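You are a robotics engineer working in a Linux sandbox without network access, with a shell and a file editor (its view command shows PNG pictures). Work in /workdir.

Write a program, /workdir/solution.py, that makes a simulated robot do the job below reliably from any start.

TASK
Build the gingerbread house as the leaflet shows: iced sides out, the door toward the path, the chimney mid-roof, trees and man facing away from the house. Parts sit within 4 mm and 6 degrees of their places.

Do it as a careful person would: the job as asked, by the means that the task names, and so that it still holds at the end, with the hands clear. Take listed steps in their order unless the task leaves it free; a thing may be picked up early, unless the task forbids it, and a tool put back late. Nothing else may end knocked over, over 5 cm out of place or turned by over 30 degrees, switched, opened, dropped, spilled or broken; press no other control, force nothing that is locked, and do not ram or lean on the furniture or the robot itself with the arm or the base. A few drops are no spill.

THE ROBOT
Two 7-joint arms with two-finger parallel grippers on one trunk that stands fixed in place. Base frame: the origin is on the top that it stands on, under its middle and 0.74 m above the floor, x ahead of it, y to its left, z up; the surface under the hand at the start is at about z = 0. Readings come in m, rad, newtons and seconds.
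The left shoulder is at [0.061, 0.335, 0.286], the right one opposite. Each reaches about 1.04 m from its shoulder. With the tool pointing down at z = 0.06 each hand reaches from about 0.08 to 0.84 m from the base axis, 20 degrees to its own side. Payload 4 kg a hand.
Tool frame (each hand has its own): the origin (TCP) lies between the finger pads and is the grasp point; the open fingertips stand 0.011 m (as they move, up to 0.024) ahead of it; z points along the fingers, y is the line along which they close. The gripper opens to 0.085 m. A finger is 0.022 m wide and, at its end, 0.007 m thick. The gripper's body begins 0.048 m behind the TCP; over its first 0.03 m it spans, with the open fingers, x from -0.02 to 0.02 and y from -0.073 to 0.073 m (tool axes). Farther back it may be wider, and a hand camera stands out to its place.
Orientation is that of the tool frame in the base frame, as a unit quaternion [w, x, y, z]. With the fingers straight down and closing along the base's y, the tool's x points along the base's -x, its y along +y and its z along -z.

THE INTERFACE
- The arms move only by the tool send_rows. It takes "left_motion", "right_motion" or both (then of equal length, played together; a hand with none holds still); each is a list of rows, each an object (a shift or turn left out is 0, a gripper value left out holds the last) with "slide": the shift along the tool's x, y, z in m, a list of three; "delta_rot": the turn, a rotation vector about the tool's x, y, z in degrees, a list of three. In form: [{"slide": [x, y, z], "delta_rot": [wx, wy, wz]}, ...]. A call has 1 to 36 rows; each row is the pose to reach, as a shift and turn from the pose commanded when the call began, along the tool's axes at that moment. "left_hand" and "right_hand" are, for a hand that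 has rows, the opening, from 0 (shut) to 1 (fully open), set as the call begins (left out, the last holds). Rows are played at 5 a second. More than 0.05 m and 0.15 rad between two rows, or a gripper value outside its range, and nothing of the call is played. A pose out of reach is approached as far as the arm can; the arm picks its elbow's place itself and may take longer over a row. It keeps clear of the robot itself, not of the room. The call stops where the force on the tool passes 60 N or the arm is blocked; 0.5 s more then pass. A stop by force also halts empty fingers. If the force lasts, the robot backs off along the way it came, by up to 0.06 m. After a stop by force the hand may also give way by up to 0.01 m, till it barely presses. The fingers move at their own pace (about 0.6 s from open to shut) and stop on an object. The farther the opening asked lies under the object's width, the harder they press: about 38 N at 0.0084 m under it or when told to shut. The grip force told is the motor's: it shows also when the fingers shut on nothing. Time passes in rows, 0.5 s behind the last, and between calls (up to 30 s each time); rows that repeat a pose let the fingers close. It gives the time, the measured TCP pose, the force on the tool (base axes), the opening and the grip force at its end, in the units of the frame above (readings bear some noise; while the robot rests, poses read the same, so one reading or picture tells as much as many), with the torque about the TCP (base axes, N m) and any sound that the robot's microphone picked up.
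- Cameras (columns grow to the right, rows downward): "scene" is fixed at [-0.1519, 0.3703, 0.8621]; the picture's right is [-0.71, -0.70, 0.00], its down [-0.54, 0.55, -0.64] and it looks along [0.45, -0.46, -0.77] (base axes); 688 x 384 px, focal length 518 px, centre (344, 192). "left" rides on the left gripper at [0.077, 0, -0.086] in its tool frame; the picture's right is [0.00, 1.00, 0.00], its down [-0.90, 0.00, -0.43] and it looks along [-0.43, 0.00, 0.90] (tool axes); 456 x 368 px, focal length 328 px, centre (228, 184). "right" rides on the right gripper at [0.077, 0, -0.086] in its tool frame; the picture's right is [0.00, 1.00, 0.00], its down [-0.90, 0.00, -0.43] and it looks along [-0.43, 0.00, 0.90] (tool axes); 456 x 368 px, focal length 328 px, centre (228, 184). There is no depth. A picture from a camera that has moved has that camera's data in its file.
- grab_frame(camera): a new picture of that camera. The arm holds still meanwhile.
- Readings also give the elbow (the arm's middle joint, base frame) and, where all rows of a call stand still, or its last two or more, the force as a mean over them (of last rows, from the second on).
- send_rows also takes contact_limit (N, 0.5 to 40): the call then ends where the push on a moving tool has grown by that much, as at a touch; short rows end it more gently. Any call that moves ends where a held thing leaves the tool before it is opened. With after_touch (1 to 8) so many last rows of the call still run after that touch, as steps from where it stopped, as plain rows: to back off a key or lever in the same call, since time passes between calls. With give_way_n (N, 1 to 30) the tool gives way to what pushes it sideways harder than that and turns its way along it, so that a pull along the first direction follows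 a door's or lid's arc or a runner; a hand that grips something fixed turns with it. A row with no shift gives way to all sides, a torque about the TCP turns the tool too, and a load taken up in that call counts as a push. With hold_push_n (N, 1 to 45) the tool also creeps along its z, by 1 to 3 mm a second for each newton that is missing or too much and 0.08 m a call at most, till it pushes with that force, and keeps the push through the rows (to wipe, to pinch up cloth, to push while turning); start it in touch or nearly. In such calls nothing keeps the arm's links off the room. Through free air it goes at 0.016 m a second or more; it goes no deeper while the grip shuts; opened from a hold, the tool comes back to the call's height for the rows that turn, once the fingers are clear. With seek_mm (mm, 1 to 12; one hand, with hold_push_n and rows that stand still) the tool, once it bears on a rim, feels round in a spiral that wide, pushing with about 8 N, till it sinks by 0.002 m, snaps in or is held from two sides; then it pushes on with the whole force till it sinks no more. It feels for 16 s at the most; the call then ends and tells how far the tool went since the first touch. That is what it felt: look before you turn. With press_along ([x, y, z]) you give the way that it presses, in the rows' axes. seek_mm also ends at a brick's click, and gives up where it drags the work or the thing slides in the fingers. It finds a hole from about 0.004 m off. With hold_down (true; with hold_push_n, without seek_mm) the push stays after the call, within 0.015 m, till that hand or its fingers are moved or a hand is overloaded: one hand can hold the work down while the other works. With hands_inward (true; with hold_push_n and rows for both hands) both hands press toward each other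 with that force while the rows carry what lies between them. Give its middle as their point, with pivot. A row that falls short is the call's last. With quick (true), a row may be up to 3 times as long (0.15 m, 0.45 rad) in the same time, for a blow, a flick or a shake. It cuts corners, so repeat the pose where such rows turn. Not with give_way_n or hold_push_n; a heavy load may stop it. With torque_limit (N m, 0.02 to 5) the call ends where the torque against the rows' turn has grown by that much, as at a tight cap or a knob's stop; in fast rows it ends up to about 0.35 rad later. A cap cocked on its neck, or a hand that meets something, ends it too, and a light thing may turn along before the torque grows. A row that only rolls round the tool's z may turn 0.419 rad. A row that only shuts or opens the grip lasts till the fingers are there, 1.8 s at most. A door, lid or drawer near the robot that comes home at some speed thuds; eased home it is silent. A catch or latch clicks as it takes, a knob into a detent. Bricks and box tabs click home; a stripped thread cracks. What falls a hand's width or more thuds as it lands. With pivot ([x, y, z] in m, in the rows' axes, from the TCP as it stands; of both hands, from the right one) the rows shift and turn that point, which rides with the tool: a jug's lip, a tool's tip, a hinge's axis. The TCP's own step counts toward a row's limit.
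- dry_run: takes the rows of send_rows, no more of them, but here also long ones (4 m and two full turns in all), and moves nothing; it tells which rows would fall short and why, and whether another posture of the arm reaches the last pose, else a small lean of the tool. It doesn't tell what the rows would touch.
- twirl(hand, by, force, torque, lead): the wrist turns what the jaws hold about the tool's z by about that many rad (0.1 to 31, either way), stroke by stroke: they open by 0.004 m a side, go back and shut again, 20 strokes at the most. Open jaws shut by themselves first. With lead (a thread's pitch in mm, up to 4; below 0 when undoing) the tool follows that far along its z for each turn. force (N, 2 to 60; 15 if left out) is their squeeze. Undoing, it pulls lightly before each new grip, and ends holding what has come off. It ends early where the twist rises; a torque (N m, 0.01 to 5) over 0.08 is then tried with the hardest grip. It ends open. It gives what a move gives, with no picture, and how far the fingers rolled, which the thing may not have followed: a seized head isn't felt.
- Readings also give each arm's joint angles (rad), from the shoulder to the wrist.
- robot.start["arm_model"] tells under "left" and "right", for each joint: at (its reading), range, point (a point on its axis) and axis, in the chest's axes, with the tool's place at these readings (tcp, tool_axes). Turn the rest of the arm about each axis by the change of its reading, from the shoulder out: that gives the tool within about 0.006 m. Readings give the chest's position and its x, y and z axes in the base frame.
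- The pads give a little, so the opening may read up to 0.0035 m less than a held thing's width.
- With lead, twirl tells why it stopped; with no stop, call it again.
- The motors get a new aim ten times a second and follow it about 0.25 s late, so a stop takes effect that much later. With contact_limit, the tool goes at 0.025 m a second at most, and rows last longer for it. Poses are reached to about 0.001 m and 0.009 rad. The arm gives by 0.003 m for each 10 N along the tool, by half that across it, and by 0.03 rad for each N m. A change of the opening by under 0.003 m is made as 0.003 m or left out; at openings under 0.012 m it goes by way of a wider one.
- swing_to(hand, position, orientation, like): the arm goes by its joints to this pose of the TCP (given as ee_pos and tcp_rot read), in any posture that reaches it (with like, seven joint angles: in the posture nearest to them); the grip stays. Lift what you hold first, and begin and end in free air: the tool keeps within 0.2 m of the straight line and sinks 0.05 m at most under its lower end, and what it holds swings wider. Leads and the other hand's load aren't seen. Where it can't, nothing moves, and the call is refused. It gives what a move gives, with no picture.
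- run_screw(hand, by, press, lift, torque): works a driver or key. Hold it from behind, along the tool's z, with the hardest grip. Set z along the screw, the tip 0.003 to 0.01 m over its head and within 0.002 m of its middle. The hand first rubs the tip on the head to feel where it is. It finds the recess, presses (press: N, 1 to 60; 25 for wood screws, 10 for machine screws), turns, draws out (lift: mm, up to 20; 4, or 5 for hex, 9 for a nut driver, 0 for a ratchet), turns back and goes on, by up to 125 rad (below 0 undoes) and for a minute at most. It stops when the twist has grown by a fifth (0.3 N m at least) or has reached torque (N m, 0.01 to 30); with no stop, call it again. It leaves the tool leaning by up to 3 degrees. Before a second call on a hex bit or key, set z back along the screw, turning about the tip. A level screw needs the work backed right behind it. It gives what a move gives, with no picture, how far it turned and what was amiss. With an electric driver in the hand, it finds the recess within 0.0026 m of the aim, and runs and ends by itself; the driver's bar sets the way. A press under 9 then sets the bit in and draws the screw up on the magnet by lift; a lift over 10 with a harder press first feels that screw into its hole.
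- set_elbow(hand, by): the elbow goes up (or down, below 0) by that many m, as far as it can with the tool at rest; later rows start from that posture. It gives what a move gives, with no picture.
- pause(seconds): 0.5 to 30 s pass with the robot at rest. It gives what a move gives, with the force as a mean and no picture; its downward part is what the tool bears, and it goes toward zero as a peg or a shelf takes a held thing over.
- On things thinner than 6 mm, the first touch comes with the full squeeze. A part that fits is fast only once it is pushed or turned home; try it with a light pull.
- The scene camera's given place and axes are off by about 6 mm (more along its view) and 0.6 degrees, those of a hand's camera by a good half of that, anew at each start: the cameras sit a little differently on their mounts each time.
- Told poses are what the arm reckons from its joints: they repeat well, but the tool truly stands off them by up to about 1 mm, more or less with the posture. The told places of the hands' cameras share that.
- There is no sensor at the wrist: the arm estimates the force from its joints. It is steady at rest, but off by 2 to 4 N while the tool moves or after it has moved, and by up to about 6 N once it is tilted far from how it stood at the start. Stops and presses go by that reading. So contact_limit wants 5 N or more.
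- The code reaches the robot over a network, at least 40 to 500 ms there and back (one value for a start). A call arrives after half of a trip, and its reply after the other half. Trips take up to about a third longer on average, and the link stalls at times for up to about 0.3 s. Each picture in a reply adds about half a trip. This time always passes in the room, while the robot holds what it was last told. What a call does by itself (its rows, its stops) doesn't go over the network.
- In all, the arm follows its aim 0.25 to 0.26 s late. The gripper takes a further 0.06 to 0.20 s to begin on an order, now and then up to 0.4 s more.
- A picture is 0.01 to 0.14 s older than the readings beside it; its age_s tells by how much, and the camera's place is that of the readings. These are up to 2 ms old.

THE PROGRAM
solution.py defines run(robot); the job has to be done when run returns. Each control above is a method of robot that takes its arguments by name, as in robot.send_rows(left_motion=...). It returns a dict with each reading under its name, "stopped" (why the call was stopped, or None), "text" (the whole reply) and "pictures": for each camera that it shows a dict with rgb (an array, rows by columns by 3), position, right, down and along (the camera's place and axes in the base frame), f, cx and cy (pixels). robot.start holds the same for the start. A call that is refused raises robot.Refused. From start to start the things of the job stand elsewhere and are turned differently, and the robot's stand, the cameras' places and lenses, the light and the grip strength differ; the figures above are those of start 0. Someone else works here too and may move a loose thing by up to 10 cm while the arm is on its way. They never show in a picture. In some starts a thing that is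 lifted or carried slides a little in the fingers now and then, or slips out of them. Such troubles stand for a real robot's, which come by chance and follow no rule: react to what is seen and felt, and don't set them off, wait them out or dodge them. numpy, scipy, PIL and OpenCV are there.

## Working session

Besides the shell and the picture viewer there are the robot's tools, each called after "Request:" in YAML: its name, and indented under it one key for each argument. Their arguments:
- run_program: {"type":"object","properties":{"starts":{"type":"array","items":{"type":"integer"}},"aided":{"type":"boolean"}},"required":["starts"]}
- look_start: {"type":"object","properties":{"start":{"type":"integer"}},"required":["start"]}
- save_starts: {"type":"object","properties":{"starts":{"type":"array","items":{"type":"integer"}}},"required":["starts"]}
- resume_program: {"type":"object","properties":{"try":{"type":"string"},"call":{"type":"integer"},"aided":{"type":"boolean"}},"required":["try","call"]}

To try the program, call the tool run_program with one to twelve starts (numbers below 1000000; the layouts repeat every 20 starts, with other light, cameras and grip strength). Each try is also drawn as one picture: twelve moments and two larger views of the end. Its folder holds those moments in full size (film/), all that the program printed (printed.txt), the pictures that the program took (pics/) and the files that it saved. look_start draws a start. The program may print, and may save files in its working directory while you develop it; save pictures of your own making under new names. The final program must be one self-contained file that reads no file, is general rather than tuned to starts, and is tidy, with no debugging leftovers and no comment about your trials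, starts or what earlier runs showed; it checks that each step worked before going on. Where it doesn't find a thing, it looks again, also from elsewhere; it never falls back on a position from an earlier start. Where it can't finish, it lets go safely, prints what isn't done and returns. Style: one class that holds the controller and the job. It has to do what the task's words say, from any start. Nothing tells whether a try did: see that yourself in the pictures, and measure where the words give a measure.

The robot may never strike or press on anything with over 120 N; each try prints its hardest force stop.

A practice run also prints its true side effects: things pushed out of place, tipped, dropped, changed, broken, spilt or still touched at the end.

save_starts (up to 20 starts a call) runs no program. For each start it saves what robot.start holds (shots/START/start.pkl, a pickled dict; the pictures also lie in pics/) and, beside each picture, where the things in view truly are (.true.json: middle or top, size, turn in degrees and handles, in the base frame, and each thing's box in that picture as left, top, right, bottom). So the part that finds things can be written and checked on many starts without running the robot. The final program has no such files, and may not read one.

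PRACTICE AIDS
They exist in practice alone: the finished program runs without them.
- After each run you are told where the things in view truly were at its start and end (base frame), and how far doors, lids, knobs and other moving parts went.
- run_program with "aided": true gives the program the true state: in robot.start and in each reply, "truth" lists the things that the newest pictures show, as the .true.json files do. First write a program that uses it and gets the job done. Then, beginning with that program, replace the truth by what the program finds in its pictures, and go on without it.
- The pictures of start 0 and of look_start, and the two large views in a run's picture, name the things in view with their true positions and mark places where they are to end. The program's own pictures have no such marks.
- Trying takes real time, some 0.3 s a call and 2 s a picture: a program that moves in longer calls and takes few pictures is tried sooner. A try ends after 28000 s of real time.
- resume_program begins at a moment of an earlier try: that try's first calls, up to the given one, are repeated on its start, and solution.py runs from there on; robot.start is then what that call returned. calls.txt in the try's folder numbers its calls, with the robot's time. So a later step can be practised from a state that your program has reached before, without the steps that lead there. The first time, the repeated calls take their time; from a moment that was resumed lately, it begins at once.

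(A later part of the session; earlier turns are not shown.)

```bash
cd /workdir && ls && wc -l src/*.py dev/*.py | tail -60 && cat build.sh && cat src/a_geometry.py src/b_shapes.py
```

```text
__pycache__
build.sh
dev
lg
pics
runs
shots
solution.py
src
start0
view
  1446 dev/_all.py
    17 dev/anom.py
    46 dev/ba.py
    43 dev/base.py
    24 dev/calib0.py
    23 dev/calib1.py
    15 dev/col.py
    19 dev/ex1.py
    23 dev/ex10.py
    22 dev/ex11.py
    16 dev/ex12.py
    23 dev/ex13.py
    21 dev/ex14.py
    38 dev/ex2.py
    42 dev/ex3.py
   116 dev/ex4.py
    20 dev/ex5.py
    14 dev/ex6.py
    67 dev/ex7.py
    75 dev/ex8.py
    19 dev/ex9.py
    54 dev/fake.py
    10 dev/gs.py
    42 dev/kin.py
    48 dev/lib.py
    14 dev/mont.py
    18 dev/rect.py
    27 dev/rp.py
     5 dev/show.py
    10 dev/t1.py
    36 dev/t10.py
    14 dev/t11.py
    22 dev/t12.py
    17 dev/t13.py
    13 dev/t14.py
    17 dev/t15.py
    13 dev/t16.py
    11 dev/t17.py
    12 dev/t18.py
    13 dev/t19.py
    18 dev/t2.py
     6 dev/t20.py
    20 dev/t21.py
    13 dev/t22.py
    13 dev/t23.py
    55 dev/t24.py
    58 dev/t25.py
    62 dev/t26.py
    10 dev/t27.py
    13 dev/t28.py
     5 dev/t3.py
    35 dev/t4.py
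    14 dev/t5.py
     4 dev/t6.py
    17 dev/t7.py
    17 dev/t8.py
    17 dev/t9.py
    86 dev/wrap.py
    49 dev/xlib.py
  4395 total
#!/bin/sh
# build.sh [dev [extra]]
cd /workdir
python - "$@" <<'P'
import glob,sys
s='\n\n'.join(open(f).read().rstrip('\n')+'\n' for f in sorted(glob.glob('src/*.py')))
if len(sys.argv)>1: s+=open('dev/wrap.py').read()+''.join(open(f).read() for f in sys.argv[2:])
open('solution.py','w').write(s)
P
python -m py_compile solution.py
"""Builds the gingerbread house of the leaflet with two arms and their hand cameras.

The parts are found by fitting their shapes to pictures, taken with a light grip, measured
again in the hand and set into their slots under a force limit. Lengths are in mm, angles in
degrees, and a pose is a 4 x 4 matrix. A part's frame has its origin in the middle of its
lower edge, x along that edge, z up and the iced side toward -y. The cake board's frame lies
in the middle of its top, with the path toward -y.
"""
from functools import lru_cache
from itertools import permutations, product
from types import SimpleNamespace

import cv2
import numpy as np
from numpy.linalg import inv, norm
from scipy.spatial import cKDTree
from scipy.spatial.transform import Rotation

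# ---------------------------------------------------------------- poses


def frame(rotation=None, origin=(0, 0, 0)):
    pose = np.eye(4)
    if rotation is not None:
        pose[:3, :3] = rotation
    pose[:3, 3] = origin
    return pose


def shift(x=0.0, y=0.0, z=0.0):
    return frame(None, (x, y, z))


def turn(x=0.0, y=0.0, z=0.0):
    """The pose turned by the rotation vector (x, y, z)."""
    return frame(Rotation.from_rotvec((x, y, z), degrees=True).as_matrix())


def nudge(step):
    """The pose of six numbers: a shift and a rotation vector."""
    return shift(*step[:3]) @ turn(*step[3:])


def offset(pose, other):
    """The six numbers that lead from pose to other, in the axes of pose."""
    change = inv(pose) @ other
    return np.r_[change[:3, 3], Rotation.from_matrix(change[:3, :3]).as_rotvec(degrees=True)]


def moved(pose, points):
    return np.asarray(points, float) @ pose[:3, :3].T + pose[:3, 3]


def between(pose, other, length, angle=6.0):
    """Poses along the straight way to other, at most length and angle apart."""
    step = offset(pose, other)
    count = int(max(norm(step[:3]) / length, norm(step[3:]) / angle)) + 1
    return [pose @ nudge(step * (i + 1) / count) for i in range(count)]


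def paced(path, length, angle):
    """Poses along the path after its first, at most length and angle apart."""
    steps = np.array([offset(pose, other) for pose, other in zip(path, path[1:])])
    sizes = np.maximum(norm(steps[:, :3], axis=1) / length, norm(steps[:, 3:], axis=1) / angle) + 1e-6
    marks = np.r_[0, sizes.cumsum()]
    places = np.interp(np.linspace(0, marks[-1], int(marks[-1]) + 2)[1:-1], marks, np.arange(len(path)))
    return [path[int(place)] @ nudge(steps[int(place)] * (place % 1)) for place in places] + [path[-1]]


def levelled(pose, height):
    return shift(*pose[:2, 3], height) @ turn(z=np.degrees(np.arctan2(pose[1, 0], pose[0, 0])))


def unit(vector):
    return vector / norm(vector)


DOWN = turn(y=180)

# ---------------------------------------------------------------- shapes

BROWN, WHITE, RED, GREEN, YELLOW, PINK, TAN, SLATE, BLACK, UNKNOWN = range(10)


def loft(rings, colour):
    """The faces of a solid whose cross-sections are rings, each anticlockwise seen from the first."""
    rings = np.array(rings, float)
    sides = [np.array([a[i], b[i], b[i + 1], a[i + 1]])
             for a, b in zip(rings, rings[1:]) for i in range(-1, len(a) - 1)]
    return [(corners, colour) for corners in [rings[0], rings[-1][::-1]] + sides]


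def at_depth(outline, y):
    return np.insert(np.array(outline, float), 1, y, axis=1)


def prism(outline, colour=BROWN, front=-3.0, back=3.0):
    return loft([at_depth(outline, front), at_depth(outline, back)], colour)


def mirrored(half):
    return list(half) + [(-x, z) for x, z in half[::-1] if x]


def rectangle(x0, x1, z0, z1):
    return [(x0, z0), (x1, z0), (x1, z1), (x0, z1)]


def arc(x, z, radius, start=0.0, end=330.0, count=12):
    angles = np.radians(np.linspace(start, end, count))
    return list(np.c_[x + radius * np.cos(angles), z + radius * np.sin(angles)])


def block(x0, x1, y0, y1, z0, z1, colour):
    return prism(rectangle(x0, x1, z0, z1), colour, y0, y1)


def icing(outline, colour, y=-3.5):
    return [(at_depth(outline, y), colour)]


def piping(line, width=1.9):
    """A white line of icing through these points."""
    line = np.array(line, float)
    side = np.gradient(line, axis=0) @ [[0, -1], [1, 0]]
    side *= width / 2 / norm(side, axis=1, keepdims=True)
    return icing(np.r_[line + side, (line - side)[::-1]], WHITE)


def candy(x, z, radius, colour, y=-3.0):
    return loft([at_depth(arc(x, z, radius * r), y - radius * h) for r, h in ((.5, .6), (.9, .3), (1, 0))], colour)


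def placed(pose, faces):
    return [(moved(pose, corners), colour) for corners, colour in faces]


def window(x, z, half):
    panes = [icing(rectangle(x + a, x + a + half - 2, z + b, z + b + half - 2), YELLOW, -4.0)[0]
             for a, b in product((1 - half, 1), repeat=2)]
    return icing(rectangle(x - half - 1, x + half + 1, z - half - 1, z + half + 1), WHITE) + panes


def wall_faces():
    faces = prism(mirrored([(54.8, 0), (54.8, 62.4), (45.6, 62.4), (43.6, 58.4), (43.6, 31.3),
                            (36.4, 31.3), (36.4, 58.4), (34.4, 62.4)]))
    for x in range(-24, 25, 12):
        faces += candy(x, 17.3, 2.3, GREEN if x % 24 else RED)
    return faces + window(-16, 35.3, 9.8) + window(16, 35.3, 9.8)


def gable_faces(door):
    faces = prism(mirrored([(32.3, 0), (34.3, 4), (34.3, 32.5), (41.6, 32.5), (41.6, 4), (43.6, 0), (49.7, 0),
                            (49.7, 52), (59.9, 63.9), (56.6, 67.5), (53, 65.3), (47.8, 59.5), (0, 99.6)]))
    faces += piping([(39, 59), (0, 89)], 3) + piping([(0, 89), (-39, 59)], 3)
    if not door:
        return faces + window(0, 45.3, 13.6)
    return (faces + icing([(-13.7, 10), (13.7, 10)] + arc(0, 36, 13.7, 0, 180, 7), WHITE)
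            + icing([(-11.7, 10), (11.7, 10)] + arc(0, 36, 11.7, 0, 180, 7), RED, -4.0)
            + icing(arc(0, 68.5, 8.3), GREEN) + icing(arc(0, 68.5, 5.4), BROWN, -4.0))


def roof_faces():
    faces = prism(mirrored([(33.5, 0.3), (35, 4), (35, 10.7), (44.7, 10.7), (44.7, 4), (46.2, 0.3),
                            (57.5, 0.3), (57.5, 71.7)]))
    faces += loft([at_depth(arc(0, 34, r), y) for r, y in ((7.1, -16.6), (9.4, -12.5), (9.8, -3))], RED)
    for side in (-1, 1):
        faces += candy(32 * side, 60, 3.3, GREEN) + candy(48 * side, 60, 3.3, YELLOW)
    along = np.linspace(0, 1, 7)
    for z, x in product((23, 37, 51), range(-54, 54, 18)):
        faces += piping(np.c_[x + 18 * along, z - 8.3 * np.sin(np.pi * along)])
    return faces


def chimney_faces():
    faces = prism(mirrored([(0, 12.3), (14.7, 0), (14.7, 39.5)]), BROWN, -11.9, 11.9)
    stripes = [icing(rectangle(-13, 13, z - 1.3, z + 1.3), WHITE, -12.4)[0] for z in (21.3, 31.3)]
    return faces + stripes + placed(turn(z=180), stripes) + block(-15.3, 15.3, -12.5, 12.5, 39.5, 42.3, WHITE)


def tree_faces():
    return (prism(mirrored([(14, 0), (14, 12), (19.7, 12), (10.4, 30), (15.6, 30), (6, 46), (10.5, 46), (0, 65.3)]))
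            + icing(mirrored([(17.5, 13.5), (8.6, 31.2), (13.4, 31.8), (4.6, 47), (8.8, 47.5), (0, 62.5)]), GREEN))


def man_faces():
    faces = prism(mirrored([(14, 0), (14, 12), (13, 16), (7.9, 28.4), (7.9, 34), (16.5, 33.3), (19.4, 36.6), (17.5, 41),
                            (5.2, 44.6), *arc(0, 51.7, 8.3, -30, 60, 4), (0, 60)]))
    for z in (26.8, 32.8, 38.8):
        faces += candy(0, z, 1.9, RED)
    for line in ([(0, 12.6), (0, 21)], [(14.4, 34.7), (14.4, 40.6)], [(-14.4, 34.7), (-14.4, 40.6)],
                 [(-4, 50), (0, 48), (4, 50)]):
        faces += piping(line)
    return faces


def slot_faces(pose, length, stop, colour):
    """Two rails of that length for a plate to stand between, with a stop at either end."""
    def rail(near, half):
        return prism([(near, 0), (near + 5.8, 0), (near + 5.8, 6), (near + 2.9, 8.6), (near, 6)], colour, -half, half)

    half = placed(turn(z=90), rail(3.75, length / 2)) + rail(stop, 7)
    return placed(pose, half + placed(turn(z=180), half))


SLOTS = {"wall": [shift(38, 30) @ turn(z=90), shift(-38, 30) @ turn(z=-90)],
         "tree": [shift(-72, -52), shift(72, -52)], "man": [shift(30, -82)]}
PATH = {RED: [(3, -24), (-3, -63)], YELLOW: [(-3, -37)], GREEN: [(3, -50)]}


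def cake_faces():
    edge = ((97.5, 0), (99.5, 2), (99.5, 8), (97.5, 10))
    faces = placed(turn(x=-90), loft([at_depth(rectangle(-h, h, -h, h), y) for h, y in edge], WHITE))
    for kind, slots in SLOTS.items():
        for slot in slots:
            faces += slot_faces(slot, *((56, 55.8) if kind == "wall" else (28, 14.9)), PINK)
    for colour, spots in PATH.items():
        for x, y in spots:
            faces += placed(turn(x=-90), candy(x, y, 4.8, colour, 0))
    return faces


RACKS = [(-95, 190, 56, 55.8), (-35, 190, 56, 55.8), (30, 195, 56, 50.8), (100, 195, 56, 50.8),
         (-80, -145, 28, 14.9), (-80, -212, 28, 14.9), (-80, -280, 28, 14.9)]


def board_faces():
    faces = block(-149, 149, -329, 329, -12, 0, TAN)
    faces += placed(turn(x=-90), icing(rectangle(-142, 142, -322, 322), SLATE, -0.2))
    for x, y, length, stop in RACKS:
        faces += slot_faces(shift(x, y) @ turn(z=90), length, stop, TAN)
    return faces


def make_shape(faces):
    """Faces with their normals, and points along their edges with the two normals that meet there."""
    normals = np.array([np.cross(corners, np.roll(corners, -1, axis=0)).sum(axis=0) for corners, _ in faces])
    normals /= norm(normals, axis=1, keepdims=True)
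    edges = {}
    for (corners, _), normal in zip(faces, normals):
        for ends in zip(corners, np.roll(corners, -1, axis=0)):
            edges.setdefault(frozenset(tuple(end.round(2)) for end in ends), list(ends)).append(normal)
    marks = []
    for a, b, *meeting in edges.values():
        count = int(np.ceil(norm(b - a) / 3))
        marks += [(a + (b - a) * (i + 0.5) / count, (b - a) / norm(b - a), meeting[0], meeting[-1],
                   np.full(3, norm(b - a) / count)) for i in range(count)]
    marks = np.array(marks)
    corners = np.concatenate([corners for corners, _ in faces])
    return SimpleNamespace(faces=faces, normals=normals, colours=np.array([colour for _, colour in faces]),
                           corners=corners, first=np.cumsum([0] + [len(c) for c, _ in faces]),
                           middle=(corners.min(axis=0) + corners.max(axis=0)) / 2, edge_points=marks[:, 0],
                           edge_ways=marks[:, 1], edge_normals=marks[:, 2:4], edge_lengths=marks[:, 4, 0])


def hand_solids(opening):
    """The hand in the tool frame as convex solids, each a list of faces."""
    a, tip = opening / 2, fingertip(opening)
    y, z = (np.interp(opening, (6, 20, 45, 85), each) for each in ((55, 58, 61, 62), (-64, -67.5, -75, -87)))
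    finger = [(11, rectangle(a, a + 7.5, tip - 38, tip)),
              (7.5, [(a + 7, tip - 40), (a + 15, tip - 40), (a + 13.5, tip - 9), (a + 7, tip - 5)]),
              (19, [(7, -80), (21, -80), (a + 15, tip - 46), (a + 13, tip - 38), (a + 1, tip - 38)]),
              (14, [(a + 7, tip - 52), (a + 31, tip - 58), (a + 32.5, tip - 48), (a + 28, tip - 43.5), (a + 7, tip - 37)]),
              (14, [(28, -92), (y + 3, z - 8), (y + 8, z + 1), (a + 32.5, tip - 48), (a + 20, tip - 52)])]
    body = [(-20, 20, -42, 42, -100, -50), (-38, 38, -38, 38, -140, -100), (-56, -30, -16, 16, -124, -84),
            (30, 100, -13, 13, -125, -84), (-46, 75, -46, 46, -170, -138), (-46, 46, -46, 46, -330, -170)]
    return ([placed(turn(z=side), prism(outline, BLACK, -half, half)) for half, outline in finger for side in (90, -90)]
            + [block(*box, BLACK) for box in body])


def fingertip(opening):
    """How far the fingertips stand ahead of the grasp point."""
    return np.sqrt(57.2 ** 2 - (opening / 2 - 4.9) ** 2) - 32.7
```

```bash
cd /workdir && cat src/c_render.py src/d_vision.py src/e_arms.py
```

```text
# ---------------------------------------------------------------- drawing what a camera should see


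def project(view, points):
    """Pixels of points that are given in the camera's axes."""
    return points[..., :2] / np.maximum(points[..., 2:], 1.0) * view.focal + view.centre


def blank(size):
    """A drawing holds, for each pixel, the inverse depth and a value: mostly the colour."""
    return SimpleNamespace(near=np.zeros(size, np.float32), value=np.full(size, UNKNOWN, np.int16))


def copied(drawing):
    return SimpleNamespace(near=drawing.near.copy(), value=drawing.value.copy())


def cut_at_lens(corners):
    kept = []
    for a, b in zip(corners, np.roll(corners, -1, axis=0)):
        if a[2] >= 10:
            kept.append(a)
        if (a[2] >= 10) != (b[2] >= 10):
            kept.append(a + (b - a) * (10 - a[2]) / (b[2] - a[2]))
    return np.array(kept)


def draw(drawing, view, shape, pose, values=None):
    """Adds the shape at that pose to the drawing, behind what is nearer."""
    seen = inv(view.pose) @ pose
    points, normals = moved(seen, shape.corners), shape.normals @ seen[:3, :3].T
    first = shape.first[:-1]
    reach = (normals * points[first]).sum(axis=1)
    height, width = drawing.near.shape
    for i in np.flatnonzero((reach < -0.01) & (np.maximum.reduceat(points[:, 2], first) > 10)):
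        corners = points[first[i]:shape.first[i + 1]]
        if corners[:, 2].min() < 10:
            corners = cut_at_lens(corners)
        pixels = project(view, corners)
        x0, y0 = np.maximum(pixels.min(axis=0), 0).astype(int)
        x1, y1 = np.minimum(pixels.max(axis=0) + 2, (width, height)).astype(int)
        if x0 >= x1 or y0 >= y1:
            continue
        inside = np.zeros((y1 - y0, x1 - x0), np.uint8)
        cv2.fillPoly(inside, [np.round((pixels - (x0, y0)) * 16).astype(np.int32)], 1, shift=4)
        a, b, c = normals[i] / reach[i] / (view.focal, view.focal, 1)
        near = a * (np.arange(x0, x1) - view.centre[0]) + b * (np.arange(y0, y1) - view.centre[1])[:, None] + c
        near = near.clip(1 / corners[:, 2].max(), 1 / corners[:, 2].min())
        front = (inside > 0) & (near > drawing.near[y0:y1, x0:x1])
        drawing.near[y0:y1, x0:x1][front] = near[front]
        drawing.value[y0:y1, x0:x1][front] = (shape.colours if values is None else values)[i]
    return drawing


def with_skin(shape, spacing):
    """The shape with points spread over its surface, each with its normal, colour and area."""
    far, half = 1e4, int(np.abs(shape.corners - shape.middle).max() / spacing) + 2
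    points, owners = [], []
    for side in (turn(), turn(x=180), turn(x=90), turn(x=-90), turn(y=90), turn(y=-90)):
        view = SimpleNamespace(pose=shift(*shape.middle) @ side @ shift(z=-far), focal=far / spacing,
                               centre=np.array([half, half]))
        drawing = draw(blank((2 * half, 2 * half)), view, shape, np.eye(4), np.arange(len(shape.faces)))
        rows, columns = np.nonzero(drawing.near)
        rays = np.c_[(np.c_[columns, rows] - half) / view.focal, np.ones(len(rows))]
        points.append(moved(view.pose, rays / drawing.near[rows, columns, None]))
        owners.append(drawing.value[rows, columns])
    owners = np.concatenate(owners)
    shape.skin = np.concatenate(points).clip(shape.corners.min(axis=0), shape.corners.max(axis=0))
    shape.skin_normals, shape.skin_colours = shape.normals[owners], shape.colours[owners]
    shape.skin_areas = spacing ** 2 / np.abs(shape.skin_normals).sum(axis=1)
    shape.cloud = np.r_[shape.edge_points, shape.skin[::5]]
    return shape


@lru_cache
def shape_of(kind):
    faces = {"wall": wall_faces, "door gable": lambda: gable_faces(True), "window gable": lambda: gable_faces(False),
             "roof": roof_faces, "chimney": chimney_faces, "tree": tree_faces, "man": man_faces,
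             "cake": cake_faces, "board": board_faces}[kind]()
    return with_skin(make_shape(faces), {"cake": 2.5, "board": 3.5}.get(kind, 1.5))


@lru_cache
def hand_shape(opening):
    solids = hand_solids(opening)
    shape = make_shape([face for solid in solids for face in solid])
    shape.solids = np.cumsum([0] + [len(solid) for solid in solids[:-1]])
    shape.cloud = np.r_[np.unique(shape.corners, axis=0), shape.edge_points[::3]]
    return shape

# ---------------------------------------------------------------- fitting shapes to pictures

# For each colour: log(red / green) and log(green / blue) against white, and their spread.
TINTS = np.array([(.44, .44, .12), (0, 0, .08), (.95, .07, .22), (-.5, .5, .25), (.2, .9, .2),
                  (.3, -.05, .11), (.19, .3, .08), (-.14, -.05, .06)], np.float32)


def white_of(rgb):
    pixels = rgb.reshape(-1, 3)
    darkest = pixels.min(axis=1)
    return np.median(pixels[darkest >= np.percentile(darkest, 90)], axis=0)


def colour_shares(balanced):
    """How much each pixel looks like each colour: one plane for each."""
    red, green, blue = np.log(cv2.GaussianBlur(balanced, (0, 0), 0.7) + 0.04).transpose(2, 0, 1)
    u, v, spread = TINTS.T[..., None, None]
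    shares = (1 + ((red - green - u) ** 2 + (green - blue - v) ** 2) / spread ** 2) ** -3
    shares /= shares.sum(axis=0)
    dark = ((-1.0 - red) / 0.3).clip(0, 1) * shares[WHITE]
    shares[WHITE] -= dark
    return np.concatenate([shares, [dark, 0 * dark]])


def lookup(plane, pixels, *first):
    """What the plane holds at these pixels, or at its border for those outside."""
    columns = np.rint(pixels[..., 0]).astype(int).clip(0, plane.shape[-1] - 1)
    rows = np.rint(pixels[..., 1]).astype(int).clip(0, plane.shape[-2] - 1)
    return plane[(*first, rows, columns)]


def in_picture(view, pixels, margin=0):
    return (np.abs(pixels - view.centre) < view.centre - margin).all(axis=-1)


def match_edges(view, backdrop, shape, pose, reach):
    """Looks up to reach pixels to both sides of the shape's visible edges for the picture's edges."""
    drawing = draw(copied(backdrop), view, shape, pose)
    seen = inv(view.pose) @ pose
    points = moved(seen, shape.edge_points)
    pixels = project(view, points)
    facing = np.einsum("nkj,nj->nk", shape.edge_normals @ seen[:3, :3].T, points) < 0
    bend = (shape.edge_normals[:, 0] * shape.edge_normals[:, 1]).sum(axis=1)
    crease = facing.all(axis=1) & (bend < 0.7)
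    outline = (facing[:, 0] != facing[:, 1]) | (facing.all(axis=1) & (bend > 0.9999))
    way = project(view, points + shape.edge_ways @ seen[:3, :3].T) - pixels
    across = way[:, ::-1] * (1, -1) / (norm(way, axis=1, keepdims=True) + 1e-9)
    gap = across * np.where(crease, 2.5, 1.5)[:, None]
    before, after = lookup(drawing.value, pixels - gap), lookup(drawing.value, pixels + gap)
    farthest = lookup(cv2.erode(drawing.near, np.ones((3, 3))), pixels)
    hand = lookup(cv2.dilate(np.uint8(drawing.value == BLACK), np.ones((5, 5))), pixels)
    use = ((outline | (crease & (before == after))) & (farthest * (points[:, 2] - 1.5) < 1) & (hand == 0)
           & (points[:, 2] > 20) & in_picture(view, pixels, 4))
    if not use.any():
        return None
    pixels, across, before, after = pixels[use], across[use], before[use, None], after[use, None]
    steps = np.arange(-reach - 2, reach + 3)
    line = (pixels[:, None] + across[:, None] * steps[:, None]).astype(np.float32)
    rgb = cv2.remap(view.rgb, line, None, cv2.INTER_LINEAR, borderMode=cv2.BORDER_REPLICATE)
    contrast = norm(rgb[:, 2:] - rgb[:, :-2], axis=2)
    own = lookup(view.shares, line, before)
    lead = own - lookup(view.shares, line, after)
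    change = ((lead[:, :-4] + lead[:, 1:-3] - lead[:, 3:-1] - lead[:, 4:]) / 2).clip(0, 1)
    shading = 0.3 * np.minimum(own[:, :-4], own[:, 4:]) * (np.abs(steps[2:-2]) < 4)
    best = (np.maximum(change, shading) * contrast[:, 1:-1] / (1 + (steps[2:-2] / reach) ** 2)).argmax(axis=1)
    rows = np.arange(len(best))
    low, peak, high = (contrast[rows, best + i] for i in range(3))
    fraction = ((high - low) / (2 * np.maximum(2 * peak - low - high, 1e-4))).clip(-1, 1)
    return SimpleNamespace(points=shape.edge_points[use], across=across, alike=(before == after)[:, 0],
                           found=pixels + across * (best - reach + fraction)[:, None],
                           good=np.where(change[rows, best] > 0.4, 1, 0.4 * (shading[rows, best] > 0.12)) * (peak > 0.04),
                           weight=np.minimum(norm(way[use], axis=1) * shape.edge_lengths[use], 4) / 4)


def edge_misses(view, match, pose):
    """By how many pixels the edges miss, and how that changes with the pose, the camera's pose and the thickness."""
    seen = inv(view.pose) @ pose
    points = moved(seen, match.points)
    misses = ((match.found - project(view, points)) * match.across).sum(axis=1)
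    slope = np.c_[match.across, -(match.across * points[:, :2]).sum(axis=1) / points[:, 2]] * view.focal / points[:, 2:]
    own = slope @ seen[:3, :3]
    return misses, np.c_[own, np.radians(np.cross(match.points, own)), -slope, -np.radians(np.cross(points, slope)),
                         own[:, 1] * match.points[:, 1]]


def fit(views, backdrops, shape, pose, spread, reaches=(8, 5, 3, 2), mount_spread=(1e-4,) * 6, squeeze=(0.0, 1e-4)):
    """Moves the shape till its edges lie on the pictures' edges.

    spread is how far the six numbers of the pose may be off, and mount_spread the same for the camera on
    its mount. squeeze is the shape's change of size along its y, and its spread. In the result, support
    is the share of the outline that the pictures bear out, and length how much of it they show.
    """
    start, mount, squash, cameras = pose, np.zeros(6), squeeze[0], [view.pose for view in views]
    views = [SimpleNamespace(**vars(view)) for view in views]
    stiffness = np.r_[spread, mount_spread, squeeze[1]] ** -2.0
    support = length = 0.0
    for reach in reaches:
        pairs = [(view, match_edges(view, backdrop, shape, pose * (1, 1 + squash, 1, 1), reach))
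                 for view, backdrop in zip(views, backdrops)]
        pairs = [pair for pair in pairs if pair[1]]
        if not pairs:
            break
        good, alike, weight = (np.concatenate([vars(match)[name] for _, match in pairs])
                               for name in ("good", "alike", "weight"))
        for tolerance in (reach, reach / 2, reach / 3):
            misses, slopes = map(np.concatenate, zip(*(edge_misses(view, match, pose * (1, 1 + squash, 1, 1))
                                                       for view, match in pairs)))
            trusted = slopes.T * good * weight / (1 + (misses / tolerance) ** 2) ** 2 / max(tolerance, 1.5) ** 2
            step = np.linalg.solve(trusted @ slopes + np.diag(stiffness),
                                   trusted @ misses - stiffness * np.r_[offset(start, pose), mount, squash - squeeze[0]])
            pose, mount, squash = pose @ nudge(step[:6]), mount + step[6:12], squash + step[12]
            for view, camera in zip(views, cameras):
                view.pose = camera @ nudge(mount)
        length = weight[~alike].sum()
        borne = good * weight * (np.abs(misses) < 1.5)
        support = borne[~alike].sum() / (length + 1)
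        support += 0.5 * (borne[alike].sum() - 0.2 * weight[alike].sum()) / (weight.sum() + 1)
    return SimpleNamespace(pose=pose, mount=nudge(mount), squash=squash, support=support, length=length)


# ---------------------------------------------------------------- finding things anywhere

# What a spot of a thing's colour (row) scores on a pixel of each colour (column).
SCORES = np.array([[1, -1, -.3, -.3, -.3, -1, -.2, -1, -.1], [-.3, .5, -.3, -.3, 0, -.5, .3, -1, 0],
                   [-1.5, -1, 3, -1, -1, 0, -1, -1, 0], [-1, -1, -1, 1.5, -.5, -1, -.3, -.7, 0],
                   [-1.5, -.5, -1, -1, 3, -1, 1, -1, 0], [-1, -1, 0, -1, -1, 5, -1, -1, 0],
                   [0, -1, -1, -1, 0, -1, 1, -1, 0], [0, -1, 0, 0, 0, -1, -.5, 1, 0]], np.float32)
LYING = [turn(x=90), turn(x=-90)]
RESTING = {"roof": [turn(x=-90), turn(x=-90), turn(x=68), turn(x=110)], "cake": [turn()], "board": [turn()],
           "chimney": [turn(), turn(), turn(x=180), turn(y=90), turn(y=-90)] + LYING}
BOARDS = ("cake", "board")


def score_planes(view, backdrop=None):
    """For each colour of a thing, what it scores where. Gingerbread that the backdrop explains gives nothing."""
    planes = np.tensordot(SCORES, view.shares[:UNKNOWN], 1)
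    if backdrop:
        explained = cv2.dilate(np.uint8(np.isin(backdrop.value, (BROWN, RED, GREEN, YELLOW))), np.ones((3, 3)))
        planes[BROWN] = np.where(explained, np.minimum(planes[BROWN], 0), planes[BROWN])
    return planes


def agreement(views, backdrops, planes, shape, poses, count=2000):
    """For each pose: how many mm^2 of the shape the pictures' colours speak for, and how many they show."""
    spots, areas = [], []
    for colour in np.unique(shape.skin_colours):
        those = np.flatnonzero(shape.skin_colours == colour)
        some = np.random.default_rng(0).permutation(those)[:int(count * (0.1 + len(those) / len(shape.skin)))]
        spots.append(some)
        areas.append(shape.skin_areas[some] * len(those) / len(some))
    spots, areas = np.concatenate(spots), np.concatenate(areas)
    skin, normals, colours = shape.skin[spots], shape.skin_normals[spots], shape.skin_colours[spots]
    gain, shown = np.zeros(len(poses)), np.zeros(len(poses))
    for view, backdrop, plane in zip(views, backdrops, planes):
        seen = inv(view.pose) @ poses
        points = skin @ seen[:, :3, :3].transpose(0, 2, 1) + seen[:, None, :3, 3]
        eye = -np.einsum("nij,ni->nj", seen[:, :3, :3], seen[:, :3, 3])
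        facing = ((eye @ normals.T - (skin * normals).sum(axis=1)) / norm(eye - shape.middle, axis=1)[:, None]).clip(0)
        pixels = project(view, points)
        clear = in_picture(view, pixels) & (lookup(backdrop.near, pixels) * (points[..., 2] - 3) < 1)
        weight = areas * facing * clear * (points[..., 2] > 20)
        gain += (weight * lookup(plane, pixels, colours)).sum(axis=1)
        shown += weight.sum(axis=1)
    return gain, shown


def likely_spots(views, backdrops, planes, grid, colour):
    """The points of the grid that have that colour, unexplained, in the pictures that show them."""
    votes = np.zeros(len(grid))
    for view, backdrop, plane in zip(views, backdrops, planes):
        points = moved(inv(view.pose), grid)
        pixels = project(view, points)
        shown = in_picture(view, pixels) & (lookup(backdrop.near, pixels) * points[:, 2] < 1) & (points[:, 2] > 20)
        fresh = lookup(cv2.blur(np.float32(plane[colour] > 0.4), (7, 7)), pixels) > 0.25
        empty = lookup(cv2.dilate(plane[colour], np.ones((7, 7))), pixels) < -0.5
        votes += shown * (fresh - 10.0 * empty)
    return grid[votes >= min(2, len(views))]


def seek(views, backdrops, planes, kind, colour, spots, ground, rng):
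    """Rough poses of that kind of thing with that colour at the spots, the best first.

    Many random poses are rated and the best of them bettered step by step. ground gives the height under points.
    """
    shape, count, level = shape_of(kind), 4000, kind in BOARDS
    feet = shape.corners[np.unique((shape.corners @ rng.normal(size=(3, 200))).argmax(axis=0))]

    def rated(rotations, middles, resting):
        poses = np.tile(np.eye(4), (len(middles), 1, 1))
        poses[:, :3, :3], poses[:, :3, 3] = rotations, middles - rotations @ shape.middle
        under = feet @ rotations.transpose(0, 2, 1) + poses[:, None, :3, 3]
        sunk = (ground(under) - under[..., 2]).max(axis=1)
        poses[:, 2, 3] += np.where(resting, sunk, np.maximum(sunk - 2, 0))
        return poses, agreement(views, backdrops, planes, shape, poses, 130)[0]

    usual = np.array(RESTING.get(kind, [turn(), turn()] + LYING))[:, :3, :3]
    rotations = (Rotation.from_rotvec(np.outer(rng.uniform(0, 2 * np.pi, count), (0, 0, 1))).as_matrix()
                 @ usual[rng.integers(len(usual), size=count)])
    resting = level | (rng.random(count) < 0.7)
    rotations = np.where(resting[:, None, None], rotations, Rotation.from_quat(rng.normal(size=(count, 4))).as_matrix())
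    arms = shape.middle - rng.choice(shape.skin[shape.skin_colours == colour], count)
    poses, gains = rated(rotations, rng.choice(spots, count) + np.einsum("nij,nj->ni", rotations, arms), resting)
    swing = 70 / max(norm(feet - shape.middle, axis=1).max(), 45)
    for size, kept in zip(np.geomspace(14, 1.2, 14), np.geomspace(150, 12, 14).astype(int)):
        order, brood = np.argsort(-gains)[:kept], 800 // kept
        poses, gains = poses[order], gains[order]
        parents = np.repeat(poses, brood, axis=0)
        steps = rng.normal(size=(len(parents), 6)) * size * rng.uniform(0.3, 1, (len(parents), 1))
        steps[level | (rng.random(len(steps)) < 0.5), 2:5] = 0
        turned = Rotation.from_rotvec(swing * steps[:, 3:], degrees=True).as_matrix() @ parents[:, :3, :3]
        children, marks = rated(turned, parents[:, :3, :3] @ shape.middle + parents[:, :3, 3] + steps[:, :3], level)
        best = marks.reshape(kept, brood).argmax(axis=1) + np.arange(kept) * brood
        better = marks[best] > gains
        poses[better], gains[better] = children[best[better]], marks[best[better]]
    distinct = []
    for pose in poses[np.argsort(-gains)]:
        if all(norm(offset(pose, other)) > 12 for other in distinct):
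            distinct.append(pose)
    return distinct[:4]


def look_alikes(kind, pose):
    """The pose and those in which the thing fills much the same room."""
    middle = shape_of(kind).middle * (0, 0, 1)
    turns = [turn(), turn(z=180)]
    if kind in ("wall", "roof", "man"):
        turns += [turn(x=180), turn(y=180)]
    if kind == "chimney":
        turns = [flip @ spin for flip in (turn(), turn(x=180)) for spin in (turn(), turn(z=90))]
    if kind == "cake":
        turns += [turn(z=90), turn(z=-90)]
    return [pose @ shift(*middle) @ change @ shift(*-middle) for change in turns]


def rated_fit(views, backdrops, planes, kind, guess, spread, reaches=(8, 5, 3, 2)):
    """A fit, with the share of its colours that the pictures bear out and its merit among rival fits."""
    found = fit(views, backdrops, shape_of(kind), guess, spread, reaches)
    gain, shown = (x[0] for x in agreement(views, backdrops, planes, shape_of(kind), found.pose[None]))
    found.kind, found.share, found.merit = kind, gain / (shown + 1), gain * (0.3 + found.support) if gain > 0 else gain
    found.sure = found.support > 0.55 and found.share > 0.2 and found.length > 12
    return found


def best_fit(views, backdrops, planes, kind, guesses):
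    """Fits the thing from each guess and then as its look-alikes, and keeps what the pictures bear out best."""
    spread = (10, 10, 1, 0.1, 0.1, 5) if kind in BOARDS else (6, 6, 6, 8, 8, 8)
    for reaches in ((12, 8, 5, 3), (5, 3, 2)):
        best = max((rated_fit(views, backdrops, planes, kind, guess, spread, reaches) for guess in guesses),
                   key=lambda found: found.merit)
        guesses = look_alikes(kind, best.pose)
    return best


def fit_held(view, backdrop, kind, grasp, opening):
    """The fit of a part that was held by that grasp: it may have slid along the pads or turned between them."""
    shape, pads = shape_of(kind), shift(z=fingertip(grasp.width) - 8)
    slips = (product((0, 5), range(-24, 25, 8), range(-48, 49, 6)) if grasp.knob else
             product(range(-12, 31, 6), [0], [0]) if grasp.face else product((-4, 0, 5), range(-40, 41, 5), [0]))
    guesses = np.array([view.tool @ pads @ shift(z=z) @ turn(y=tilt) @ turn(z=roll) for z, tilt, roll in slips])
    to_part = inv(grasp.pose @ pads)
    gains = agreement([view], [backdrop], [score_planes(view, backdrop)], shape, guesses @ to_part, 600)[0]
    from_pads = make_shape(placed(to_part, shape.faces))
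    spread = (2, 0.5, 6, 0.7, 2, 0.7) if grasp.face else (4, 1, 4, 6, 6, 6)
    squeeze = (min(opening / grasp.width, 1) - 1.01, 0.04)
    best = max((fit([view], [backdrop], from_pads, guesses[i], spread, squeeze=squeeze) for i in np.argsort(-gains)[:8]),
               key=lambda found: found.support)
    best.pose = best.pose @ to_part
    return best

# ---------------------------------------------------------------- arms and grasps

CAMERA = frame(np.array([[0, -0.9028, -0.4301], [1, 0, 0], [0, -0.4301, 0.9028]]), (76.8, 0, -86.1))


def true_rotation(columns):
    return Rotation.from_matrix(np.transpose(columns)).as_matrix()


def arm_of(start, name):
    model = start["arm_model"][name]
    chest = frame(true_rotation(start["chest axes"]), 1000 * np.array(start["chest position"]))
    axes = np.array(model["axis"]) @ chest[:3, :3].T
    return SimpleNamespace(at=np.array(model["at"]), limits=np.array(model["range"]), side=1 if name == "left" else -1,
                           points=moved(chest, 1000 * np.array(model["point"])), axes=axes / norm(axes, axis=1)[:, None],
                           tool=chest @ frame(true_rotation(model["tool_axes"]), 1000 * np.array(model["tcp"])))


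def forward(arm, joints):
    """For rows of joint angles: the tool's poses, and each joint's point and axis."""
    poses, points, axes = np.tile(np.eye(4), (len(joints), 1, 1)), [], []
    for point, axis, angles in zip(arm.points, arm.axes, (joints - arm.at).T):
        points.append(poses[:, :3, :3] @ point + poses[:, :3, 3])
        axes.append(poses[:, :3, :3] @ axis)
        step = np.tile(np.eye(4), (len(joints), 1, 1))
        step[:, :3, :3] = Rotation.from_rotvec(np.outer(angles, axis)).as_matrix()
        step[:, :3, 3] = point - step[:, :3, :3] @ point
        poses = poses @ step
    return poses @ arm.tool, np.stack(points, axis=1), np.stack(axes, axis=1)


def posture(arm, pose):
    """The strain of the easiest joint angles for that pose of the tool (infinite if out of reach), and those angles."""
    wrist = pose[:3, 3] - 310 * pose[:3, 2] - arm.points[1]
    joints = np.array([(-arm.side * np.arctan2(wrist[1], wrist[0]), 0.5, swivel, 1.7, 0, 1, 0)
                       for swivel in np.linspace(-1.05, 1.05, 7)])
    tools, _, axes = forward(arm, joints)
    joints[:, 6] = np.arctan2((np.cross(tools[:, :3, 0], pose[:3, 0]) * axes[:, 6]).sum(axis=1), tools[:, :3, 0] @ pose[:3, 0])
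    free = [0, 1, 3, 4, 5, 6]
    for _ in range(30):
        tools, points, axes = forward(arm, joints)
        twist = Rotation.from_matrix(pose[:3, :3] @ tools[:, :3, :3].transpose(0, 2, 1)).as_rotvec()
        error = np.c_[pose[:3, 3] - tools[:, :3, 3], 300 * twist]
        if np.abs(error).max() < 0.2:
            break
        slopes = np.concatenate([np.cross(axes, tools[:, None, :3, 3] - points), 300 * axes], axis=2)[:, free]
        step = (slopes @ np.linalg.solve(slopes.transpose(0, 2, 1) @ slopes + 100 * np.eye(6), error[..., None]))[..., 0]
        joints[:, free] += step * np.minimum(1, 0.5 / (np.abs(step).max(axis=1, keepdims=True) + 1e-9))
    joints = (joints + np.pi) % (2 * np.pi) - np.pi
    spare = np.minimum(joints - arm.limits[:, 0], arm.limits[:, 1] - joints)
    strain = 0.3 * joints[:, 2] ** 2 + 0.1 * joints[:, 4] ** 2 + 20 * ((0.35 - spare).clip(0) ** 2).sum(axis=1)
    strain[(spare.min(axis=1) < 0.05) | (np.abs(error).max(axis=1) > 1)] = np.inf
    return strain.min(), joints[strain.argmin()]


def hand_gap(pose, opening, cloud):
    """How far the hand at that pose keeps from the points at least, up to 25 mm; below 0 where they are inside it."""
    shape, points = hand_shape(round(opening)), moved(inv(pose), cloud)
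    points = points[(points[:, 2] < 50) & (np.abs(points[:, 0] - 20) < 105) & (np.abs(points[:, 1]) < 100)]
    heights = shape.normals @ points.T - (shape.normals * shape.corners[shape.first[:-1]]).sum(axis=1)[:, None]
    return np.maximum.reduceat(heights, shape.solids).min(initial=25)


@lru_cache
def grasps_of(kind):
    """The ways to hold that kind of part, the surest first. A grasp's pose is the tool's in the part's frame."""
    shape, grasps = shape_of(kind), []
    x, y, z = np.eye(3)

    def add(tip, way, closing, width, cost, hold):
        for side in (closing, -closing):
            pose = frame(np.c_[np.cross(side, way), side, way], tip - fingertip(width) * way)
            opening = min(width + 14, 85)
            if hold == "knob" or hand_gap(pose, opening, shape.cloud) > 3:
                grasps.append(SimpleNamespace(pose=pose, width=width, opening=opening, cost=cost, face=hold == "face",
                                              knob=hold == "knob", shut=width - (1.3 if hold == "face" else 2.8)))

    def pinch(closing, width, angles, sides, depths, cost, hold):
        """Grasps across the closing axis that come in from the top, turned by each angle about that axis."""
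        faces = shape.skin[np.abs(shape.skin_normals @ closing) > 0.99]
        for angle, side, depth in product(angles, sides, depths):
            way = turn(*angle * closing)[:3, :3] @ -z
            along, across = faces @ way, (faces - shape.middle * z) @ np.cross(closing, way) - side
            lane = np.abs(across) < 11
            if lane.sum() < 40:
                continue
            reach = along[lane].min() + depth
            covered = (lane & (along < reach) & (along > reach - 22)).sum() * 1.5 ** 2 / 2
            tip = way * reach + np.cross(closing, way) * (side + (shape.middle * z) @ np.cross(closing, way))
            if covered > 9 * min(depth, 22) and not (kind == "roof" and norm(tip - (0, 0, 34)) < 22):
                add(tip, way, closing, width, cost + abs(angle) / 40 + abs(side) / 25 + (depths[0] - depth) / 15, hold)

    angles = sorted({*range(-150, 181, 30), -45, -15, 15, 45})
    if kind == "chimney":
        pinch(y, 23.8, angles, [0], (23, 16), 0, "body")
        pinch(x, 29.4, angles, [0], (23, 16), 0.5, "body")
        return sorted(grasps, key=lambda grasp: grasp.cost)
    if kind == "roof":
        for angle in range(0, 180, 30):
            add(np.array([0, -4.5, 34]), y, turn(y=angle)[:3, :3] @ z, 18.6, np.sin(np.radians(angle)), "knob")
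    pinch(y, 5.8, angles, [0] if kind in ("tree", "man") else (0, -15, 15, -30, 30), (40, 28, 16),
          4 if kind == "roof" else 0, "face")
    rims = {"wall": [((at, 0, 31.2), z, 62.4) for at in (0, -21, 21)], "roof": [((at, 0, 36), z, 71.4) for at in (0, -21, 21)],
            "tree": [((0, 0, 12), x, 39.4)], "man": [((0, 0, 6), x, 28), ((0, 0, 36.6), x, 38.8)]}
    for middle, closing, width in rims.get(kind, [((at, 0, 33.8), z, 67.6) for at in (-49, 49)]):
        for way, (depth, cost) in product((y, -y), ((7, 4), (1.5, 4.5))):
            add(middle + depth * way, way, closing, width, cost + abs(middle[0]) / 50, "edge")
    return sorted(grasps, key=lambda grasp: grasp.cost)
```

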